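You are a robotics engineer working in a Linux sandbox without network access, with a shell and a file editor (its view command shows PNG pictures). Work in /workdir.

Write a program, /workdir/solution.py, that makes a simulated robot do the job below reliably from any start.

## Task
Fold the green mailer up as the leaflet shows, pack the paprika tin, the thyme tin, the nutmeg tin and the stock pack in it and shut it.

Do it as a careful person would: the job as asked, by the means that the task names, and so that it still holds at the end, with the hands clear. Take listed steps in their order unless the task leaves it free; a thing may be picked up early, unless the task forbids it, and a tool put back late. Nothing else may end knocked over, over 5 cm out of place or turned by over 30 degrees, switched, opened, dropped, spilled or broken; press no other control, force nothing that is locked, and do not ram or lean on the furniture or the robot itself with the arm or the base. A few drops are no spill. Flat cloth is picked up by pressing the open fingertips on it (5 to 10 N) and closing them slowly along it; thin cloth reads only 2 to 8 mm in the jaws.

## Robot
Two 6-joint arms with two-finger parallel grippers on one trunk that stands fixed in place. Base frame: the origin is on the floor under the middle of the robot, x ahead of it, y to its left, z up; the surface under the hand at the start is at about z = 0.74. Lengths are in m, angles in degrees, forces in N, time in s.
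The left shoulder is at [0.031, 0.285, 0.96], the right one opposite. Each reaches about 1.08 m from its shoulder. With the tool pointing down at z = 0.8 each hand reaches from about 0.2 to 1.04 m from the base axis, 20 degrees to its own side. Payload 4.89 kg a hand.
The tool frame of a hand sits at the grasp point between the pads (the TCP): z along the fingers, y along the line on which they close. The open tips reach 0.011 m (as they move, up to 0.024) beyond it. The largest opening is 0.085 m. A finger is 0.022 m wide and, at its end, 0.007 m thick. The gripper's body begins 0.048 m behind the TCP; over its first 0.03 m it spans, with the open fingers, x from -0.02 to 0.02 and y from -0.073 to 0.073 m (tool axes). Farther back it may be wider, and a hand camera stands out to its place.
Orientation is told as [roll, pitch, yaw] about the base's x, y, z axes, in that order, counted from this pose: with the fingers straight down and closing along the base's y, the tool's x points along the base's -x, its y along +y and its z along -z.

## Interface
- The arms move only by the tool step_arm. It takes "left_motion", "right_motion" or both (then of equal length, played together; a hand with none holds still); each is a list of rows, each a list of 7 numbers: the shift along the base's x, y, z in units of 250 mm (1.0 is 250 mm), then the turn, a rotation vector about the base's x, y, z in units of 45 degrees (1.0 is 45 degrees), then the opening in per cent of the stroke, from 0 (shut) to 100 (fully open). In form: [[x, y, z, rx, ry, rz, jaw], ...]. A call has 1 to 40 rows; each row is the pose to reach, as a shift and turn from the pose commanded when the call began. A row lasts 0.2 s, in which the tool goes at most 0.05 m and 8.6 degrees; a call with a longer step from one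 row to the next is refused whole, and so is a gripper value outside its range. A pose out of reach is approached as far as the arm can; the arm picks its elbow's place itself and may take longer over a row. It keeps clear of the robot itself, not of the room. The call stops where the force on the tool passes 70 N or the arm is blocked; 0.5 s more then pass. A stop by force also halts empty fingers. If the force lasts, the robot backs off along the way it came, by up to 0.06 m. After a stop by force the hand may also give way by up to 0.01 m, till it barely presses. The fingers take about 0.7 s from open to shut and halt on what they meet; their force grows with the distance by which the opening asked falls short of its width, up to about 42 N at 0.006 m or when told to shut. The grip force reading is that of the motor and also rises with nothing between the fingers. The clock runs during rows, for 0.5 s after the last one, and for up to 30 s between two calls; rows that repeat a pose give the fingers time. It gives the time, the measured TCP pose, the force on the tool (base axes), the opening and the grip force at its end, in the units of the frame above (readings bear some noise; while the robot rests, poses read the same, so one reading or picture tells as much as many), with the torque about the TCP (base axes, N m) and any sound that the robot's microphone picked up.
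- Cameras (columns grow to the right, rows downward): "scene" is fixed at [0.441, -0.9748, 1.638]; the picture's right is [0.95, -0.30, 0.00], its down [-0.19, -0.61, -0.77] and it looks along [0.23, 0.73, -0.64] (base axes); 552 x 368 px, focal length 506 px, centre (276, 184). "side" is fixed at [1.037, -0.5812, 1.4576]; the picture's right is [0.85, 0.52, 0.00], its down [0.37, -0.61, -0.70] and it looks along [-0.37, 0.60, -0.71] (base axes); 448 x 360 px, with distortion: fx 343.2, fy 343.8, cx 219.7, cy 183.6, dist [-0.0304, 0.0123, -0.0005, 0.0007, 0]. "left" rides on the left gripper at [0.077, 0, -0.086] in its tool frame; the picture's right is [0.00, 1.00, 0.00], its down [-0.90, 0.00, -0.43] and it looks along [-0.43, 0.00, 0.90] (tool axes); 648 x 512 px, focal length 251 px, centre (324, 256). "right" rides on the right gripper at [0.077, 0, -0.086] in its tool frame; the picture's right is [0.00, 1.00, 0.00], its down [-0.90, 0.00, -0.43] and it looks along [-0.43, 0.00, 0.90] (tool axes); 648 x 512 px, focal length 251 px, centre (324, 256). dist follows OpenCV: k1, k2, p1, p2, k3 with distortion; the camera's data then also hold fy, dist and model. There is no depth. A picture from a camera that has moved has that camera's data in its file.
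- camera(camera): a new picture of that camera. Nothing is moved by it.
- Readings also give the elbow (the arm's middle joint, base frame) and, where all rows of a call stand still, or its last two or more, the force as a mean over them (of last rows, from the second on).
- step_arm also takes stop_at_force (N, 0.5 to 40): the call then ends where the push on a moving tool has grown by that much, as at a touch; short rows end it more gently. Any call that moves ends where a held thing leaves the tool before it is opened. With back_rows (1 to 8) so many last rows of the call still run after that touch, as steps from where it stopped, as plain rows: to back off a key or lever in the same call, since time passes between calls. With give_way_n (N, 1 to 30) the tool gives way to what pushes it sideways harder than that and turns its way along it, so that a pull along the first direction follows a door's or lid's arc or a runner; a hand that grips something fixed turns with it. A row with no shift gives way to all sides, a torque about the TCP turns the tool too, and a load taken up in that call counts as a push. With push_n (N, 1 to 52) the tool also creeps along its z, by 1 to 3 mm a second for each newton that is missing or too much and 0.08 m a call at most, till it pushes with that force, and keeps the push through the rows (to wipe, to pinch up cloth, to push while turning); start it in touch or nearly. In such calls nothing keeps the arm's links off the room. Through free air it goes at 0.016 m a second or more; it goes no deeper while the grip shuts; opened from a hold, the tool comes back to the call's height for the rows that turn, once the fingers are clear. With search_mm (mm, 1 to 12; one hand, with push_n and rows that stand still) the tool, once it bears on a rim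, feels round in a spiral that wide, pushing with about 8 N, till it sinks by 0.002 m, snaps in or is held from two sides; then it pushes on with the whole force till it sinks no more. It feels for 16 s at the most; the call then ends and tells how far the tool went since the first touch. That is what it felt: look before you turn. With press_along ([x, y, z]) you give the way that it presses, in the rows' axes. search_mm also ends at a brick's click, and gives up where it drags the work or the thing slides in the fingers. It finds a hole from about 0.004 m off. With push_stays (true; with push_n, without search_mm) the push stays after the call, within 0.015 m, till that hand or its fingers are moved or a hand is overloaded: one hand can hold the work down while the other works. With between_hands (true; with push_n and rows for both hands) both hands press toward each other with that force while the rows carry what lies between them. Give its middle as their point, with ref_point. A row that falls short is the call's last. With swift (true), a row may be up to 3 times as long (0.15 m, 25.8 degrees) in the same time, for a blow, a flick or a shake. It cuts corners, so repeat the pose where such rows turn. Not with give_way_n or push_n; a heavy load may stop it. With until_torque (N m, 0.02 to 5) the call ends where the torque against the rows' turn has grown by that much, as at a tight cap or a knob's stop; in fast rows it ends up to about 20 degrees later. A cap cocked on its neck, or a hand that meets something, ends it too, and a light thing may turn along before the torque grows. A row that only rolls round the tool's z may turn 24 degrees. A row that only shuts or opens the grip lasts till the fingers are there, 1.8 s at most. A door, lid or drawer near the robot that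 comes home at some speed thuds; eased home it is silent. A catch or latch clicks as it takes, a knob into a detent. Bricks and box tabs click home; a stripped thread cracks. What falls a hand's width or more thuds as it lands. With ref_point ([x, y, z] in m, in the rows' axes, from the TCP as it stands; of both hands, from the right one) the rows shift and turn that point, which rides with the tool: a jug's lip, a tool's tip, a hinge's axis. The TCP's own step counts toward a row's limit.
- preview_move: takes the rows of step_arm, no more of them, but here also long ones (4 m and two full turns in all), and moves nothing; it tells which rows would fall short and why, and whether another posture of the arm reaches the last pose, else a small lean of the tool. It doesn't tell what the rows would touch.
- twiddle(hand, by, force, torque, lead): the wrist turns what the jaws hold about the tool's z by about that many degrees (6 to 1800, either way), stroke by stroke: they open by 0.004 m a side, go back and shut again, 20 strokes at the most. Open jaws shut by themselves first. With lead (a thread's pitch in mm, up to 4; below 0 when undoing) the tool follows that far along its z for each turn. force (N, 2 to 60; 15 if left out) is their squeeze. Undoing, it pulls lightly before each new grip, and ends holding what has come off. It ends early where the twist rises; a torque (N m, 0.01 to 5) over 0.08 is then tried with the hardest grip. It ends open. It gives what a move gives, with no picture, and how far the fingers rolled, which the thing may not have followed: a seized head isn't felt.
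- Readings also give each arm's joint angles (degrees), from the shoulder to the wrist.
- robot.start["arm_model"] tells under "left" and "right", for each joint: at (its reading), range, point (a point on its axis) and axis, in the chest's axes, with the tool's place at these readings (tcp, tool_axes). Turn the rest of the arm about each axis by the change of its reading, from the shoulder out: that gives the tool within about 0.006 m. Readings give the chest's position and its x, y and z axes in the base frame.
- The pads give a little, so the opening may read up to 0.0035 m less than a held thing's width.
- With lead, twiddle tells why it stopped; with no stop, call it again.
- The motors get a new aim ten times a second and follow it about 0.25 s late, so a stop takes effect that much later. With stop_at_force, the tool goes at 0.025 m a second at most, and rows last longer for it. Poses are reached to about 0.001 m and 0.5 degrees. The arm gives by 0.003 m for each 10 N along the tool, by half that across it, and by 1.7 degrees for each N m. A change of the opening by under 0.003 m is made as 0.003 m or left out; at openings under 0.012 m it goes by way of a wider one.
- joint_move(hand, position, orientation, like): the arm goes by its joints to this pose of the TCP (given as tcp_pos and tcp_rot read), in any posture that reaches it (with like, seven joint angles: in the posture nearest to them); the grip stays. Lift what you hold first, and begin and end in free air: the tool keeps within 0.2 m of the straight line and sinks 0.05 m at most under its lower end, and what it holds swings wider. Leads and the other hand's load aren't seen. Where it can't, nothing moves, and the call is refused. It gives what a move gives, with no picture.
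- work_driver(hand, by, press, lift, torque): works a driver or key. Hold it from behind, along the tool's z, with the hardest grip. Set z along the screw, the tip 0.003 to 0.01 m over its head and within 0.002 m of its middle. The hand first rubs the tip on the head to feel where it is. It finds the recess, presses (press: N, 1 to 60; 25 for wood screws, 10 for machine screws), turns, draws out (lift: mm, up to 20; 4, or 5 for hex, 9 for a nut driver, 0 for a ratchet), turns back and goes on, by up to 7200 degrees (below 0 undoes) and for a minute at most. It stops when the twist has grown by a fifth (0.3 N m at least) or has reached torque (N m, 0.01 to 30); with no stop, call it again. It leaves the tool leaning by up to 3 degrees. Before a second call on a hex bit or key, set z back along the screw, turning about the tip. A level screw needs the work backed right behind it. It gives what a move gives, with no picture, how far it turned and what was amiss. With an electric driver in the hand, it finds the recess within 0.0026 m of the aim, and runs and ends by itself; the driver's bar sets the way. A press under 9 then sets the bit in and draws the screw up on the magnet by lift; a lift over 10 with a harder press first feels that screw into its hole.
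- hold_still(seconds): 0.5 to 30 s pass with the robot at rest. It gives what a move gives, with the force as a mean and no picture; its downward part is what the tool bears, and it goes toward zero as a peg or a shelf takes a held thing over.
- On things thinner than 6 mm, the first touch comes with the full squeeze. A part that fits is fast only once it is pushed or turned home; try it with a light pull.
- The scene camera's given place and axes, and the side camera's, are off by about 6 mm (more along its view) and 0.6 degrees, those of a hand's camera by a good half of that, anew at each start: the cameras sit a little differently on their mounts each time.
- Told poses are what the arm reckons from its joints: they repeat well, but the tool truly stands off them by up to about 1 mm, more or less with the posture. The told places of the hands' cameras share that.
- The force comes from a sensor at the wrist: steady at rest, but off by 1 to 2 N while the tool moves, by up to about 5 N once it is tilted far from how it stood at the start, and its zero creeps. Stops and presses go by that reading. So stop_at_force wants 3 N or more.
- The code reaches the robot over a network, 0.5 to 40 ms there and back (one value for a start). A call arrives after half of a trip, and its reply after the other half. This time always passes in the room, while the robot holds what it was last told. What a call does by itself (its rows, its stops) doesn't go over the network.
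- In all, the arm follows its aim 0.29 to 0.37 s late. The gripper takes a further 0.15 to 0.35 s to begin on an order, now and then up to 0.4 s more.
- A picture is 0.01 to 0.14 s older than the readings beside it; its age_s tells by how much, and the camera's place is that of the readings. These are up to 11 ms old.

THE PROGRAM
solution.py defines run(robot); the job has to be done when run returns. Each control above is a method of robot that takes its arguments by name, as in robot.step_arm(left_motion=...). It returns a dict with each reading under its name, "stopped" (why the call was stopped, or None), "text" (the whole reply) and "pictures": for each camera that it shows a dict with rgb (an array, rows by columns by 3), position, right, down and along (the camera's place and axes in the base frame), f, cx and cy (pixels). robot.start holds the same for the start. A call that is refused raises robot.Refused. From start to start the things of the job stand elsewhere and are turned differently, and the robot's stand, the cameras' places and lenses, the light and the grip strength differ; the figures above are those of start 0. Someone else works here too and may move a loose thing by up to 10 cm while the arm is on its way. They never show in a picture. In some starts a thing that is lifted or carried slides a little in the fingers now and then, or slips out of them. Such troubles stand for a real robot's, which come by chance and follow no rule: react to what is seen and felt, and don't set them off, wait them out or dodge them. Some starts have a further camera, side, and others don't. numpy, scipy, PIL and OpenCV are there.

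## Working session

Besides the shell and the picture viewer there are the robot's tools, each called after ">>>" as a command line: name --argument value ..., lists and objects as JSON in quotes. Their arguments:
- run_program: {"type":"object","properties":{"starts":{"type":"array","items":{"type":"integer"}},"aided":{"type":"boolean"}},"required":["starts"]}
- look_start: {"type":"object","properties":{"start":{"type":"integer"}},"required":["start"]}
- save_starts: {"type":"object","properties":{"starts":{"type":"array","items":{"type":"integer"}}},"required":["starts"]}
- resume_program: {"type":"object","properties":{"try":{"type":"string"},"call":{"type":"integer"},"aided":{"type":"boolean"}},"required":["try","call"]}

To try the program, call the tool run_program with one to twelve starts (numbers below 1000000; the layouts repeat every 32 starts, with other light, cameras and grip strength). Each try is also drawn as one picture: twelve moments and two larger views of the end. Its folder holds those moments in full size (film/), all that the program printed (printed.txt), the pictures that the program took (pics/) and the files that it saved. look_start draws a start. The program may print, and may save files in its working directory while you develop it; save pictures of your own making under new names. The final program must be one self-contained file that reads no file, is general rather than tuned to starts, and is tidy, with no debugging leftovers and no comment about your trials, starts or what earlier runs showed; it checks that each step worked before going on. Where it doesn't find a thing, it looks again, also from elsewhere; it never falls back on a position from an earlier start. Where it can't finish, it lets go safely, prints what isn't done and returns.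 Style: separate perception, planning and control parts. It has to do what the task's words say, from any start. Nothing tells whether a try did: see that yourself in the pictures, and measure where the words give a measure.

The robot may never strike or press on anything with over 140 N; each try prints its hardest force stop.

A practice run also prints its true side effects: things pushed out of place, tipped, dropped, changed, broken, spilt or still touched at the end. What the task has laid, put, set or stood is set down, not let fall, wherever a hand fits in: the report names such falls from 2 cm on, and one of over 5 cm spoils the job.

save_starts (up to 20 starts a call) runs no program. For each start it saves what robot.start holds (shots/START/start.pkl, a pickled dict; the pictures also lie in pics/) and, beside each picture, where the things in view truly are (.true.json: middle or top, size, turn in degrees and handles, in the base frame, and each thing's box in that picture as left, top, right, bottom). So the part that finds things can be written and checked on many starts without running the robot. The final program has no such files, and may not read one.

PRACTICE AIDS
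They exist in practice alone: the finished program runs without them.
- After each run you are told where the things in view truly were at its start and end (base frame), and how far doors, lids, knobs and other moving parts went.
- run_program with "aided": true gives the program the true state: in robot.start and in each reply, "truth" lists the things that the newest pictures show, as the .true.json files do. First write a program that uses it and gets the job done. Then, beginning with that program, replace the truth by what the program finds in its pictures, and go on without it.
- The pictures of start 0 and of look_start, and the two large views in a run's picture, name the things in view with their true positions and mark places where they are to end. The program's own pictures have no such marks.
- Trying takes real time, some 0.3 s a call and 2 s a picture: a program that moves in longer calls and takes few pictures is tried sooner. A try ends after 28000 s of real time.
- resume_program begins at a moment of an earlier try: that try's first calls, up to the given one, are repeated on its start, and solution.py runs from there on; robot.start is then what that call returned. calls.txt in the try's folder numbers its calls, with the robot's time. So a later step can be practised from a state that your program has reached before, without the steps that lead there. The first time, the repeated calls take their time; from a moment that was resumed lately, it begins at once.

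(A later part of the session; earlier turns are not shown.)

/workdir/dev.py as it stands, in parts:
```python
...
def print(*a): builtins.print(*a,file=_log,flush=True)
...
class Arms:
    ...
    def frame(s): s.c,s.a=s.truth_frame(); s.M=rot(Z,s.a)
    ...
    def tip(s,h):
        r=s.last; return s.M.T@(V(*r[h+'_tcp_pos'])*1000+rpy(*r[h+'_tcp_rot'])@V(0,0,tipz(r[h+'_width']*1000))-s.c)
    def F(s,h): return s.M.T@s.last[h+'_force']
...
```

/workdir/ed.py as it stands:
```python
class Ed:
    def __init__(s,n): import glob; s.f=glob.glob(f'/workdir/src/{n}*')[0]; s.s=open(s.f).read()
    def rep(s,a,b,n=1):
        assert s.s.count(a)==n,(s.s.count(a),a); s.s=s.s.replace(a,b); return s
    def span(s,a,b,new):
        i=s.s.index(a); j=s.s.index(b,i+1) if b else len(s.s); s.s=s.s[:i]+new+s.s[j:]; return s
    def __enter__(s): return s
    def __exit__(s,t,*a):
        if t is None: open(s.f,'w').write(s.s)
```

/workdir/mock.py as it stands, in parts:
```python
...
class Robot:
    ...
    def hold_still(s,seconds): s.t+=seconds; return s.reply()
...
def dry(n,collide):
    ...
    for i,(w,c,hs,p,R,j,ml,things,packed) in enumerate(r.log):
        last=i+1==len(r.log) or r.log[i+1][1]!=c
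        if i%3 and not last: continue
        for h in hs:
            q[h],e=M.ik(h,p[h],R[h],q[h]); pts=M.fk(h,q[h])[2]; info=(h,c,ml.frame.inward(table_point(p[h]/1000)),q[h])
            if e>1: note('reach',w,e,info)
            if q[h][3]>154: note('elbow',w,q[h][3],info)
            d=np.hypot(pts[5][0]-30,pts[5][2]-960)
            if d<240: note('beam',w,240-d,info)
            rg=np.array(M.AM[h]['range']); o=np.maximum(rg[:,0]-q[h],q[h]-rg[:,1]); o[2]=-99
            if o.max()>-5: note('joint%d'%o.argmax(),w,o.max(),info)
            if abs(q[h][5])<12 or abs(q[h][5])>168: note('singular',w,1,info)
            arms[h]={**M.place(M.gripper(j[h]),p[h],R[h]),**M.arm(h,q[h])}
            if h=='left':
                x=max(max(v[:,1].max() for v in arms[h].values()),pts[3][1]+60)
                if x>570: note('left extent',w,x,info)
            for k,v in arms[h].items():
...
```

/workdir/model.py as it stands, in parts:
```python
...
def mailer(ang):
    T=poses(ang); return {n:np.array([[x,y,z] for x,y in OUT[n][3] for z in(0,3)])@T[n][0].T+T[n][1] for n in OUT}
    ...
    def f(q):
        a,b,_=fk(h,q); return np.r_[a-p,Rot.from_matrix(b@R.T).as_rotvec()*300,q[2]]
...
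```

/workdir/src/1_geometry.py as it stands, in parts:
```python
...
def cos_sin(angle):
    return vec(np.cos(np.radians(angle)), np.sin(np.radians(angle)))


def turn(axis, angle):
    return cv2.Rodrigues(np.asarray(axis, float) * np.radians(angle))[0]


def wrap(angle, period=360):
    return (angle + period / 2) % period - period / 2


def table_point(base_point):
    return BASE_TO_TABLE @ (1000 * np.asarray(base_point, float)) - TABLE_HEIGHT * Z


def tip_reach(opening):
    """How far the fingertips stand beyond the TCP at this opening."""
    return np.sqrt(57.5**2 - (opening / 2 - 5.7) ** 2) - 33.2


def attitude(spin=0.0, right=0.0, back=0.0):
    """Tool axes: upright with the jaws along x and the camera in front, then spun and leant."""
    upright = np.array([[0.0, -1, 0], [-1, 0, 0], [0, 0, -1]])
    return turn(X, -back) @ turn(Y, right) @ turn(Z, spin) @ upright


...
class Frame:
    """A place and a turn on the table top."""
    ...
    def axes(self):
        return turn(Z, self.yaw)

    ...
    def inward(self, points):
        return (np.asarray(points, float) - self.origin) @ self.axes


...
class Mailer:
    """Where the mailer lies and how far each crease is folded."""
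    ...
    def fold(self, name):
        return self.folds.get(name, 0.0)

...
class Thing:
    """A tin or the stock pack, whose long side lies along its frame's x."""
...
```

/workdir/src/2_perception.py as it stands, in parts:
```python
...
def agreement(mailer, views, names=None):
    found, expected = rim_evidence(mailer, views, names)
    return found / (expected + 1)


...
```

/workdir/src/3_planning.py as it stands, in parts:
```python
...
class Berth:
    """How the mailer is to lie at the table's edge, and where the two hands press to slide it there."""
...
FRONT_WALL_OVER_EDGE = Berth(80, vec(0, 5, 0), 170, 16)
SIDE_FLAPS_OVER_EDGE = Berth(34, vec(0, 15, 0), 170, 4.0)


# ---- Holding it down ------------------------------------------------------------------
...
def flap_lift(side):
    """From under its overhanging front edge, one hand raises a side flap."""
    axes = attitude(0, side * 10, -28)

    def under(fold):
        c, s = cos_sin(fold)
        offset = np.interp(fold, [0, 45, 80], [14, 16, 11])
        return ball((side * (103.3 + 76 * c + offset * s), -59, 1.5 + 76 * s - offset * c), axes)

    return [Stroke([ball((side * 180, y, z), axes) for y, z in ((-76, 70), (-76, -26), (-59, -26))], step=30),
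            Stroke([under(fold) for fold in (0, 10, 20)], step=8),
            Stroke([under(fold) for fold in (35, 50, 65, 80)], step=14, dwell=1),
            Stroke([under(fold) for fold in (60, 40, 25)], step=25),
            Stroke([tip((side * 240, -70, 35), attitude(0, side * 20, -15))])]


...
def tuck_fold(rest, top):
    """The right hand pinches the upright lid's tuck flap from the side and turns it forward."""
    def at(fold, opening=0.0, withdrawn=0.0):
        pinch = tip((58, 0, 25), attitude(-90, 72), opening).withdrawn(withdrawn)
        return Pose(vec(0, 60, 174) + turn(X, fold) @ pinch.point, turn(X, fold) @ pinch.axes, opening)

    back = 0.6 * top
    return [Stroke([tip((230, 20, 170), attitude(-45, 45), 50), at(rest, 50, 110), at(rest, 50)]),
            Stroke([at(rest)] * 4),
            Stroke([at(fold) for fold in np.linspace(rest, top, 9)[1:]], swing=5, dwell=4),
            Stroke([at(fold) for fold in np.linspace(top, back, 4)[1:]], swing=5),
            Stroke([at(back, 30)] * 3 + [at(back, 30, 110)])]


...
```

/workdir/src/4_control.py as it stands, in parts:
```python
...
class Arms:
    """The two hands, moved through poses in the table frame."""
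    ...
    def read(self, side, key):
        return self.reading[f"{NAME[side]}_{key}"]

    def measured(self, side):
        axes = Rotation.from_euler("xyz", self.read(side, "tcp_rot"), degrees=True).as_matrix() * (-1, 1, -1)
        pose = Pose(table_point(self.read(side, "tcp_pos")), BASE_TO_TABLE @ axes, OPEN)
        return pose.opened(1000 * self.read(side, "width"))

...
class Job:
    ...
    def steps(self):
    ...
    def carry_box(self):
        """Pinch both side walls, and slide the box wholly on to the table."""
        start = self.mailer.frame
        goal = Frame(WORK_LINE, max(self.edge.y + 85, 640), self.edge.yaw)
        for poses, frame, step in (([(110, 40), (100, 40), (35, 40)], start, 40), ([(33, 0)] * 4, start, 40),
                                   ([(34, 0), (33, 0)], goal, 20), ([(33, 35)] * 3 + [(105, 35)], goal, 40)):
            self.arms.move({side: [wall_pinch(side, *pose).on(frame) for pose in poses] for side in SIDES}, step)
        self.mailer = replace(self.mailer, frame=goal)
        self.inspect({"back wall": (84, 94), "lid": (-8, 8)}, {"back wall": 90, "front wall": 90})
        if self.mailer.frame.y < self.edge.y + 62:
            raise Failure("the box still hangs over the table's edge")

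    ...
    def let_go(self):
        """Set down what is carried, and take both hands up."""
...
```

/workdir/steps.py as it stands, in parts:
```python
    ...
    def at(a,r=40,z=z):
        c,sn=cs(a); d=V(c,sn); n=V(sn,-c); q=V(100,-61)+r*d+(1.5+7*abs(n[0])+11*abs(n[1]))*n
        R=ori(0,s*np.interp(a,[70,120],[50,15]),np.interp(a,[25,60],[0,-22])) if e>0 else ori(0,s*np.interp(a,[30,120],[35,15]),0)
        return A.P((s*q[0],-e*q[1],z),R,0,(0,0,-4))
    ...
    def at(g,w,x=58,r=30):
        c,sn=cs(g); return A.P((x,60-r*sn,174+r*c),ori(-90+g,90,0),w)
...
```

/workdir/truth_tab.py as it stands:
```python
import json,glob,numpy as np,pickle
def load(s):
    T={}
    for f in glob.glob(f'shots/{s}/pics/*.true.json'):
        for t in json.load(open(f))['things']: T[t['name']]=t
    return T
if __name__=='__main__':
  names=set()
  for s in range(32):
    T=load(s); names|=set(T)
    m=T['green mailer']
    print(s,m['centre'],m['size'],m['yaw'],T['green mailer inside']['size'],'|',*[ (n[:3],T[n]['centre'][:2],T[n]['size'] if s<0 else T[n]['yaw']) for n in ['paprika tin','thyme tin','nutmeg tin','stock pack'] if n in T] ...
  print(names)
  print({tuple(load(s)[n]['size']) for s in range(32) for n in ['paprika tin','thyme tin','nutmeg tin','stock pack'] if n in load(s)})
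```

View /workdir/pics/m.png

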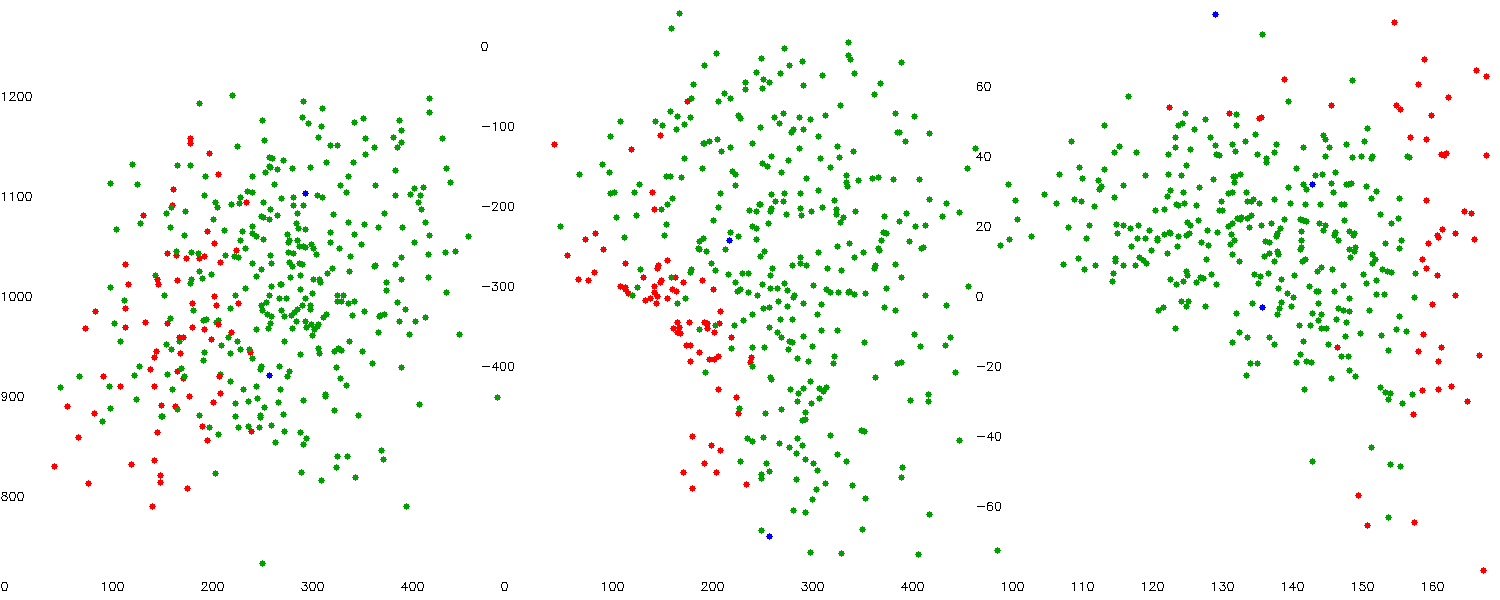

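```bash
cd /workdir && python3 - <<'E'
from ed import Ed
with Ed(3) as e:
    e.span('    def at(fold, opening=0.0, withdrawn=0.0):','    back = 0.6 * top','''    def at(fold, opening=0.0, x=58):
        c, s = cos_sin(fold)
        return tip((x, 60 - 30 * s, 174 + 30 * c), attitude(fold - 90, 90), opening)

''')
    e.rep('at(rest, 50, 110)','at(rest, 50, 170)').rep('at(back, 30, 110)]','at(back, 30, 170)]')
    e.rep('attitude(0, side * 10, -28)','attitude(0, side * 8, -27)')
with Ed(4) as e:
    e.rep('max(self.edge.y + 85, 640), self.edge.yaw)','max(self.edge.y + 88, 640), BOX_YAW)')
with Ed(3) as e:
    e.rep('''SIDE_FLAPS_OVER_EDGE = Berth(34, vec(0, 15, 0), 170, 4.0)
''','''SIDE_FLAPS_OVER_EDGE = Berth(34, vec(0, 15, 0), 170, 4.0)
BOX_YAW = 5.0  # The folded box stands askew, so that the wrist which folds the tuck is not stretched straight.
''')
s=open('mock.py').read()
s=s.replace("if d<240: note('beam',w,240-d,info)","if q[h][1]>48 and q[h][0]>28 and pts[5][2]<880 or q[h][1]<-50: note('beam',w,240-d,info)")
open('mock.py','w').write(s)
E
cat > src/devwrap.py <<'E'


# ---- dev only ----
import builtins, pickle, time, os, traceback
DEV = dict(truth=False, resume=None, stop=None, verbose=True, save=True)
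_log = open('log.txt', 'w'); _t0 = time.time(); T = {}; FRESH = set(); N = [0]; SEEN = {}; PICS = {}; J = []
np.set_printoptions(precision=1, suppress=True, linewidth=200)
def log(*a): builtins.print(*a, file=_log, flush=True)
def ab(n): return ''.join(w[0] for w in n.split()).upper()
def note(r):
    if 'truth' in r:
        t = r['truth']; t = t['things'] if isinstance(t, dict) else t; FRESH.clear()
        for x in t:
            n = x['name'].replace('green mailer ', '').replace('lid wing', 'wing').replace('tuck flap', 'tuck'); T[n] = x; FRESH.add(n)
def true_mailer():
    m = T['green mailer']; c = table_point(m['centre']); a = m['yaw'] + 90; num = den = 0
    for n, k in {'left outer wall': (-103.3, 0), 'right outer wall': (103.3, 0), 'front wall': (0, -59), 'back wall': (0, 59)}.items():
        if n in FRESH:
            d = (turn(Z, a).T @ (table_point(T[n]['pivot']) - c))[:2]; num += k[0] * d[1] - k[1] * d[0]; den += k[0]**2 + k[1]**2
    return Mailer(Frame(c[0], c[1], wrap(a + np.clip(np.degrees(num / (den + 1e4)), -.5, .5))), {n: T[n]['now'] for n in PANELS if n in T and 'now' in T[n]})
def f0(v): return ','.join('%.0f' % x for x in v)
def show(tag, sides=SIDES):
    job = J[0]; A = job.arms; fr = job.mailer.frame; s = '#%d %s t%.0f' % (N[0], tag, A.reading['time'])
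    for side in sides:
        p = A.measured(side); s += ' %s(%s)F(%s)w%.0f' % (NAME[side][0], f0(fr.inward(p.point + p.axes[:, 2] * tip_reach(p.opening))), f0(fr.axes.T @ BASE_TO_TABLE @ A.read(side, 'force')), p.opening)
    if T:
        m = true_mailer(); tilt = T['green mailer']['tilt']; s += ' M(%s,%.1f)%s' % (f0(fr.inward(m.frame.origin)[:2]), wrap(m.frame.yaw - fr.yaw), ' tilt%s' % tilt if tilt else '')
        for n, v in m.folds.items():
            if abs(v - SEEN.get(n, 0)) > 2.5: SEEN[n] = v; s += ' %s=%.0f' % (ab(n), v)
    log(s)
_call = Arms.call
def call(self, control, **kw):
    r = _call(self, control, **kw); N[0] += 1; note(r)
    if control == 'camera': PICS[kw['camera']] = r['pictures'][kw['camera']]
    if r.get('heard'): log('   heard', r['heard'])
    if r.get('stopped') and 'changed by' not in r['stopped']: log('   stopped #%d' % N[0], r['stopped'][:110])
    if control == 'preview_move' and 'short' in r['text']: log('   preview', r['text'][:120])
    return r
Arms.call = call
_move = Arms.move
def move(self, paths, *a, **kw):
    import sys; f = sys._getframe(1); 
    while f.f_code.co_name in ('run', '<genexpr>', 'perform', 'work'): f = f.f_back
    try: return _move(self, paths, *a, **kw)
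    except Failure as e: log('   !!', repr(e)[:160]); raise
    finally:
        if DEV['verbose'] and f.f_code.co_name not in ('views_from', 'lift', 'press'): show(f.f_code.co_name[:9], list(paths))
Arms.move = move
_views = Job.views_from
def views_from(self, poses):
    v = _views(self, poses); LAST[:] = [{s: PICS[NAME[s]] for s in poses}]; return v
LAST = []; Job.views_from = views_from
def dump(kind, **kw):
    if DEV['save']:
        pics = {s: {**p, 'rgb': cv2.imencode('.png', p['rgb'])[1]} for s, p in LAST[0].items()}
        pickle.dump(dict(pics=pics, trims=J[0].trims, T=T, fresh=set(FRESH), **kw), open('%s_%03d.pkl' % (kind, N[0]), 'wb'))
def plain(m): return (m.frame.x, m.frame.y, m.frame.yaw, dict(m.folds))
_follow = follow
def follow(mailer, views, ranges):
    t = time.time(); fit = _follow(mailer, views, ranges)
    dump('look', expected=plain(mailer), ranges=ranges, truth=plain(true_mailer()) if T else None)
    s = 'LOOK #%d agree %.2f at(%.0f,%.0f,%.1f) %.1fs' % (N[0], agreement(fit, views), fit.frame.x, fit.frame.y, fit.frame.yaw, time.time() - t)
    if T:
        m = true_mailer(); s += ' err(%.1f,%.1f,%.1f)' % (*m.frame.inward(fit.frame.origin)[:2], wrap(fit.frame.yaw - m.frame.yaw))
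        s += ''.join(' %s=%.0f/%.0f' % (ab(n), fit.fold(n), m.fold(n)) for n in PANELS if n in ranges or abs(fit.fold(n) - m.fold(n)) > 6)
    else: s += ''.join(' %s=%.0f' % (ab(n), fit.fold(n)) for n in ranges)
    log(s); return fit
_inspect = Job.inspect
def inspect(self, *a, **kw):
    try: _inspect(self, *a, **kw)
    except Failure:
        if not DEV['truth']: raise
    if DEV['truth']: self.mailer = true_mailer()
    checkpoint(self, None)
Job.inspect = inspect
_find = find_thing
def find_thing(name, views, xs, ys, foot=0.0):
    g = _find(name, views, xs, ys, foot); s = '  see #%d %s %s' % (N[0], name[:5], g and f0([*g.place, g.frame.yaw]))
    if len(views) == 1: dump('thing' + name[0], name=name, xs=xs, ys=ys, foot=foot)
    if name in T:
        t = Thing(name, Frame(*table_point(T[name]['centre'])[:2], wrap(T[name]['yaw'] + 90, 180) if name == STOCK else 0))
        s += ' err %s' % f0([*(g.place - t.place), wrap(g.frame.yaw - t.frame.yaw, 180)]) if g else ' true %s' % f0(t.place)
        if T[name]['tilt']: s += ' tilt %s' % T[name]['tilt']
    log(s); return g
def checkpoint(job, number):
    if number is not None: STEP[0] = number
    st = dict(number=STEP[0], mailer=plain(job.mailer), edge=job.edge and (job.edge.x, job.edge.y, job.edge.yaw), trims=job.trims, T=T,
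              things={k: (t.frame.x, t.frame.y, t.frame.yaw) for k, t in job.things.items()}, packed={k: (t.frame.x, t.frame.y, t.frame.yaw) for k, t in job.packed.items()})
    pickle.dump(st, open('state_%03d.pkl' % N[0], 'wb'))
STEP = [0]
def run(robot):
    first = 0; note(robot.start)
    if DEV['resume']:
        st = pickle.loads(DEV['resume']); N[0] = DEV['call'] + 1; T.update({**st['T'], **T} if 'truth' in robot.start else {}); r = robot.hold_still(seconds=0.5)
        class Proxy:
            start = {**r, 'pictures': {n: dict(position=np.zeros(3), right=X, down=Y, along=Z, f=1, cx=1, cy=1, rgb=np.ones((20, 20, 3))) for n in ('left', 'right')}}
            def __getattr__(self, k): return getattr(robot, k)
        job = Job(Proxy()); first = DEV.get('step', st['number']); job.mailer = Mailer(Frame(*st['mailer'][:3]), st['mailer'][3]); job.edge = Frame(*st['edge']); job.trims = st['trims']
        job.things = {k: Thing(k, Frame(*v)) for k, v in st['things'].items()}; job.packed = {k: Thing(k, Frame(*v)) for k, v in st['packed'].items()}
    else: job = Job(robot)
    J.append(job)
    for number, (title, step) in enumerate(job.steps()):
        if number < first: continue
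        if DEV['stop'] == number: break
        checkpoint(job, number); log('=== %d %s #%d t%.0f wall %.0f' % (number, title, N[0], job.arms.reading['time'], time.time() - _t0))
        try: step()
        except Failure as failure:
            log('FAILED', failure); print('FAILED', title, failure); job.let_go(); break
        except Exception: log(traceback.format_exc()); print('CRASH', traceback.format_exc()[-400:]); break
        if number == 0:
            m = job.mailer.frame; log('edge', job.edge, 'mailer', f0([m.x, m.y, m.yaw]), 'trims', *job.trims.values())
            if T: show('survey')
    else: print('all done')
    log('END #%d t%.0f wall %.0f' % (N[0], job.arms.reading['time'], time.time() - _t0))
E
cat > resume.py <<'E'
# resume.py RUN CALL [statements]: build a dev solution that goes on from that checkpoint
import sys,glob,subprocess
d=glob.glob('runs/%03d_*'%int(sys.argv[1]))[0]; c=int(sys.argv[2]); b=open(f'{d}/state_{c:03d}.pkl','rb').read()
subprocess.run(['./build','dev',f"DEV.update(resume={b!r}, call={c})",*sys.argv[3:]]); print(d.split('/')[1],c)
E
python3 mock.py n 3 22 11 12 5 15 8 20 2>&1 | cut -c1-200; ./build dev "DEV.update(truth=True)"
```

```text
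<string>:1113: UserWarning: Gimbal lock detected. Setting third angle to zero since it is not possible to uniquely determine all angles.
== 3 edge 461 calls 287 pics 54 t [7, 39, 116, 143, 215, 335, 344, 421, 503, 538] {'pap': array([-338.,  607.]), 'nut': array([375., 661.]), 'sto': array([375., 781.]), 'thy': array([-388.,  691.])}
   elbow roll_side_walls/roll_side_wall/perform 154.3 right 114 [248. -76.  57.] [-12.  11.   0. 154. 176.  67. -12.]
   singular fold_lid_flaps/crease/fold_tuck/work/perform 1 right 231 [116.  60. 204.] [-7. 49.  0. 71. 30. 12.  0.]
   left extent fold_lid_flaps/crease/fold_wing/work/perform 572.6 left 254 [-195.  105.  117.] [-11.  43.   0.  98. 123.  21.  72.]
== 22 edge 458 calls 287 pics 54 t [7, 41, 120, 147, 219, 339, 347, 427, 509, 544] {'pap': array([-406.,  527.]), 'nut': array([405., 508.]), 'sto': array([375., 613.]), 'thy': array([-500.,  598.])}
   elbow roll_side_walls/roll_side_wall/perform 154.8 right 114 [248. -76.  57.] [-12.  11.   0. 155. 176.  67. -13.]
   left extent pack_things/pack/take/views_from 630.4 left 207 [-518.  -17.  122.] [-26.  14.   0. 124. 146.  86. -25.]
   left extent pack_things/pack/take/grip 632.3 left 209 [-517.   -1.   28.] [-25.  28.  -0. 124. 161.  86. -24.]
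   left extent pack_things/pack/deliver 632.3 left 211 [-517.   -1.   54.] [-25.  24.   0. 124. 157.  86. -24.]
   singular fold_lid_flaps/crease/fold_tuck/work/perform 1 right 231 [ 79.  60. 204.] [-4. 49. -0. 71. 30.  9.  0.]
== 11 edge 461 calls 303 pics 56 t [7, 59, 138, 165, 237, 357, 366, 443, 525, 560] {'pap': array([-345.,  541.]), 'nut': array([375., 511.]), 'sto': array([375., 631.]), 'thy': array([-345.,  661.])}
   elbow roll_side_walls/roll_side_wall/perform 154.3 right 130 [248. -76.  57.] [-12.  11.   0. 154. 176.  67. -12.]
   singular fold_lid_flaps/crease/fold_tuck/work/perform 1 right 247 [ 79.  60. 204.] [-4. 49. -0. 71. 30.  9.  0.]
== 12 edge 460 calls 293 pics 56 t [7, 40, 130, 157, 229, 349, 358, 437, 519, 554] {'pap': array([-460.,  698.]), 'nut': array([375., 735.]), 'sto': array([375., 615.]), 'thy': array([-469.,  555.])}
   left extent survey/table_views/views_from 608.6 left 0 [-471. -140.  236.] [-19.   8.  -0. 106. 114.  92. -27.]
   elbow roll_side_walls/roll_side_wall/perform 154.5 right 120 [248. -76.  57.] [-12.  11.  -0. 154. 176.  67. -12.]
   left extent pack_things/pack/take/views_from 604.6 left 185 [-472.   60.  117.] [-19.  22.  -0. 119. 160.  83. -18.]
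   left extent pack_things/pack/take/grip 606.8 left 187 [-469.   92.   28.] [-18.  36.   0. 115. 170.  84. -17.]
   left extent pack_things/pack/deliver 606.8 left 189 [-469.   92.   54.] [-18.  32.   0. 115. 167.  84. -17.]
   singular fold_lid_flaps/crease/fold_tuck/work/perform 1 right 237 [116.  60. 204.] [-7. 49.  0. 71. 30. 12.  0.]
   left extent fold_lid_flaps/crease/fold_wing/work/perform 572.6 left 260 [-195.  105.  117.] [-11.  43.   0.  98. 123.  21.  72.]
== 5 edge 602 calls 293 pics 56 t [7, 36, 127, 154, 226, 346, 354, 435, 517, 552] {'pap': array([-345.,  757.]), 'nut': array([420., 652.]), 'sto': array([365., 746.]), 'thy': array([-320.,  877.])}
   left extent roll_side_walls/roll_side_wall/perform 576.7 left 155 [-247.    0.   56.] [-14.  36.  -0. 111. 130.  40. -22.]
   singular fold_lid_flaps/crease/fold_tuck/work/perform 1 right 237 [ 79.  60. 204.] [-3. 56.  0. 58. 23.  8.  0.]
   left extent fold_lid_flaps/crease/fold_wing/work/perform 571.0 left 260 [-199.   91.  126.] [-11.  44.  -0.  90. 121.  24.  70.]
== 15 edge 554 calls 313 pics 61 t [7, 47, 157, 184, 256, 376, 384, 465, 547, 582] {'pap': array([-345.,  649.]), 'nut': array([375., 664.]), 'sto': array([365., 839.]), 'thy': array([-345.,  829.])}
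   left extent roll_side_walls/roll_side_wall/perform 574.8 left 175 [-247.    0.   56.] [-15.  32.   0. 119. 133.  40. -23.]
   singular fold_lid_flaps/crease/fold_tuck/work/perform 1 right 257 [116.  60. 204.] [-7. 49.  0. 71. 30. 12.  0.]
   left extent fold_lid_flaps/crease/fold_wing/work/perform 572.6 left 280 [-195.  105.  117.] [-11.  43.  -0.  97. 123.  21.  72.]
== 8 edge 553 calls 299 pics 58 t [7, 38, 137, 164, 236, 356, 364, 443, 525, 560] {'pap': array([-408.,  735.]), 'nut': array([375., 858.]), 'sto': array([375., 618.]), 'thy': array([-346.,  641.])}
   left extent roll_side_walls/roll_side_wall/perform 572.7 left 166 [-210.    0.   52.] [-14.  38.  -0. 118. 126.  27. -33.]
   singular fold_lid_flaps/crease/fold_tuck/work/perform 1 right 243 [ 79.  60. 204.] [-4. 49.  0. 71. 30.  9.  0.]
== 20 edge 603 calls 307 pics 59 t [7, 49, 148, 174, 247, 366, 374, 453, 535, 570] {'pap': array([-393.,  683.]), 'nut': array([375., 803.]), 'sto': array([375., 653.]), 'thy': array([-345.,  848.])}
   left extent roll_side_walls/roll_side_wall/perform 574.1 left 174 [-210.    0.   52.] [-13.  42.  -0. 109. 123.  27. -31.]
   singular fold_lid_flaps/crease/fold_tuck/work/perform 1 right 251 [ 79.  60. 204.] [-3. 56.  0. 57. 23.  8.  0.]
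```

>>> run_program --starts '[4,5]' --aided true

```text
start 4: the program ran to its end; ended at 513 s after 273 calls; force stops 0; side effects: none; picture: runs/042_start4/film.png
truly, at the start (base frame, m): green mailer middle [0.627, 0.096, 0.741], turned -88.0 degrees; paprika tin middle [0.867, 0.326, 0.75], turned 2.0 degrees; green mailer inside top [0.631, 0.096, 0.743], turned -88.0 degrees; thyme tin middle [0.773, 0.357, 0.75], turned -110.0 degrees; nutmeg tin middle [0.766, -0.143, 0.75], turned -32.0 degrees; stock pack middle [0.601, -0.192, 0.749], turned 155.0 degrees; green mailer right inner wall middle [0.635, -0.1, 0.741], turned to 0.0 degrees (shut 90.0, open 0.0); green mailer right wall top middle [0.634, -0.069, 0.741], turned to 0.0 degrees (shut 90.0, open 0.0); green mailer left front ear middle [0.534, 0.218, 0.741], turned to -0.0 degrees (shut 90.0, open 0.0); green mailer right back ear middle [0.719, -0.026, 0.741], turned to 0.0 degrees (shut 90.0, open 0.0); green mailer left inner wall middle [0.618, 0.293, 0.741], turned to 0.0 degrees (shut 90.0, open 0.0); green mailer right outer wall middle [0.632, -0.036, 0.741], turned to -0.0 degrees (shut 90.0, open 0.0); green mailer left wall top middle [0.619, 0.261, 0.741], turned to 0.0 degrees (shut 90.0, open 0.0); green mailer left outer wall middle [0.621, 0.228, 0.741], turned to -0.0 degrees (shut 90.0, open 0.0); green mailer right lid wing middle [0.807, -0.01, 0.741], turned to 0.0 degrees (shut 90.0, open 0.0); green mailer right front ear middle [0.545, -0.034, 0.741], turned to -0.0 degrees (shut 90.0, open 0.0)
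truly, at the end (base frame, m): green mailer middle [0.483, -0.015, 0.741], turned -95.0 degrees; paprika tin middle [0.867, 0.326, 0.75], turned 2.0 degrees; green mailer inside top [0.487, -0.016, 0.743], turned -95.0 degrees; thyme tin middle [0.773, 0.357, 0.75], turned -110.0 degrees; nutmeg tin middle [0.762, -0.372, 0.75], turned -31.0 degrees; stock pack middle [0.6, -0.371, 0.749], turned 90.0 degrees; green mailer right inner wall middle [0.473, -0.135, 0.811], turned to 79.1 degrees (shut 90.0, open 0.0); green mailer right lid wing middle [0.556, -0.135, 0.856], turned to 0.0 degrees (shut 90.0, open 0.0); green mailer right wall top middle [0.471, -0.155, 0.79], turned to 10.1 degrees (shut 90.0, open 0.0); green mailer left lid wing middle [0.575, 0.091, 0.856], turned to 0.0 degrees (shut 90.0, open 0.0); green mailer right outer wall middle [0.473, -0.136, 0.764], turned to 51.9 degrees (shut 90.0, open 0.0); green mailer right front ear middle [0.439, -0.113, 0.771], turned to 87.4 degrees (shut 90.0, open 0.0); green mailer left front ear middle [0.457, 0.088, 0.771], turned to 88.2 degrees (shut 90.0, open 0.0); green mailer left inner wall middle [0.5, 0.18, 0.75], turned to 1.2 degrees (shut 90.0, open 0.0); green mailer right back ear middle [0.513, -0.119, 0.774], turned to 86.9 degrees (shut 90.0, open 0.0); green mailer left wall top middle [0.497, 0.149, 0.746], turned to 1.0 degrees (shut 90.0, open 0.0)
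truly, parts that move: green mailer right inner wall turns from 90 (shut) to 0 (open) degrees: 0 at the start, -0.2 to 135.2 on the way, 79.1 at the end; green mailer right wall top turns from 90 (shut) to 0 (open) degrees: 0 at the start, -5 to 70.5 on the way, 10.1 at the end; green mailer left front ear turns from 90 (shut) to 0 (open) degrees: -0 at the start, -27.9 to 152.1 on the way, 88.2 at the end; green mailer right back ear turns from 90 (shut) to 0 (open) degrees: 0 at the start, -23.3 to 150.2 on the way, 86.9 at the end; green mailer left inner wall turns from 90 (shut) to 0 (open) degrees: 0 at the start, 0 to 1.2 on the way, 1.2 at the end; green mailer right outer wall turns from 90 (shut) to 0 (open) degrees: -0 at the start, -0 to 94 on the way, 51.9 at the end; green mailer left wall top turns from 90 (shut) to 0 (open) degrees: 0 at the start, 0 to 1 on the way, 1 at the end; green mailer left outer wall turns from 90 (shut) to 0 (open) degrees: -0 at the start, -0.1 to 17.8 on the way, 16.9 at the end
FAILED roll in the side walls the right wall's tabs do not click into their slots

start 5: the program ran to its end; ended at 534 s after 297 calls; force stops 0; side effects: none; picture: runs/042_start5/film.png
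truly, at the start (base frame, m): green mailer middle [0.779, 0.006, 0.741], turned 106.0 degrees; paprika tin middle [0.771, 0.311, 0.75], turned -101.0 degrees; green mailer inside top [0.775, 0.005, 0.743], turned 106.0 degrees; thyme tin middle [0.877, 0.32, 0.75], turned 158.0 degrees; nutmeg tin middle [0.707, -0.227, 0.75], turned -64.0 degrees; stock pack middle [0.746, -0.365, 0.749], turned -163.0 degrees; green mailer left lid wing middle [0.643, -0.152, 0.741], turned to 0.0 degrees (shut 90.0, open 0.0); green mailer tuck flap middle [0.532, -0.067, 0.741], turned to -0.0 degrees (shut 90.0, open 0.0); green mailer right lid wing middle [0.578, 0.065, 0.741], turned to 0.0 degrees (shut 90.0, open 0.0); green mailer right back ear middle [0.66, 0.103, 0.741], turned to 0.0 degrees (shut 90.0, open 0.0); green mailer right inner wall middle [0.723, 0.195, 0.741], turned to 0.0 degrees (shut 90.0, open 0.0); green mailer right wall top middle [0.732, 0.164, 0.741], turned to 0.0 degrees (shut 90.0, open 0.0); green mailer lid middle [0.612, -0.043, 0.741], turned to -0.0 degrees (shut 90.0, open 0.0); green mailer right outer wall middle [0.742, 0.133, 0.741], turned to -0.0 degrees (shut 90.0, open 0.0); green mailer left back ear middle [0.732, -0.139, 0.741], turned to 0.0 degrees (shut 90.0, open 0.0); green mailer back wall middle [0.694, -0.019, 0.741], turned to -0.0 degrees (shut 90.0, open 0.0)
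truly, at the end (base frame, m): green mailer middle [0.65, -0.017, 0.741], turned -90.0 degrees; paprika tin middle [0.764, 0.345, 0.75], turned -100.0 degrees; green mailer inside top [0.654, -0.017, 0.743], turned -90.0 degrees; thyme tin middle [0.877, 0.32, 0.75], turned 158.0 degrees; nutmeg tin middle [0.658, -0.42, 0.75], turned -64.0 degrees; stock pack middle [0.746, -0.365, 0.749], turned -163.0 degrees; green mailer right wall top middle [0.649, -0.159, 0.789], turned to 21.9 degrees (shut 90.0, open 0.0); green mailer right inner wall middle [0.649, -0.134, 0.805], turned to 81.9 degrees (shut 90.0, open 0.0); green mailer right lid wing middle [0.721, -0.131, 0.857], turned to 0.1 degrees (shut 90.0, open 0.0); green mailer left lid wing middle [0.722, 0.096, 0.857], turned to 0.1 degrees (shut 90.0, open 0.0); green mailer left inner wall middle [0.651, 0.179, 0.742], turned to -0.0 degrees (shut 90.0, open 0.0); green mailer right outer wall middle [0.649, -0.139, 0.764], turned to 49.9 degrees (shut 90.0, open 0.0); green mailer left wall top middle [0.651, 0.148, 0.742], turned to 0.0 degrees (shut 90.0, open 0.0); green mailer right front ear middle [0.614, -0.117, 0.771], turned to 89.1 degrees (shut 90.0, open 0.0); green mailer left front ear middle [0.615, 0.084, 0.771], turned to 88.4 degrees (shut 90.0, open 0.0); green mailer right back ear middle [0.685, -0.119, 0.772], turned to 85.7 degrees (shut 90.0, open 0.0)
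truly, parts that move: green mailer left lid wing turns from 90 (shut) to 0 (open) degrees: 0 at the start, 0 to 0.1 on the way, 0.1 at the end; green mailer tuck flap turns from 90 (shut) to 0 (open) degrees: -0 at the start, -0 to 1.7 on the way, 1.1 at the end; green mailer right lid wing turns from 90 (shut) to 0 (open) degrees: 0 at the start, 0 to 0.1 on the way, 0.1 at the end; green mailer right back ear turns from 90 (shut) to 0 (open) degrees: 0 at the start, -20.7 to 149.3 on the way, 85.7 at the end; green mailer right inner wall turns from 90 (shut) to 0 (open) degrees: 0 at the start, 0 to 140.6 on the way, 81.9 at the end; green mailer right wall top turns from 90 (shut) to 0 (open) degrees: 0 at the start, 0 to 71.4 on the way, 21.9 at the end; green mailer lid turns from 90 (shut) to 0 (open) degrees: -0 at the start, -0 to 9.8 on the way, 0.4 at the end; green mailer right outer wall turns from 90 (shut) to 0 (open) degrees: -0 at the start, -0 to 95.5 on the way, 49.9 at the end
FAILED roll in the side walls the right wall's tabs do not click into their slots
```

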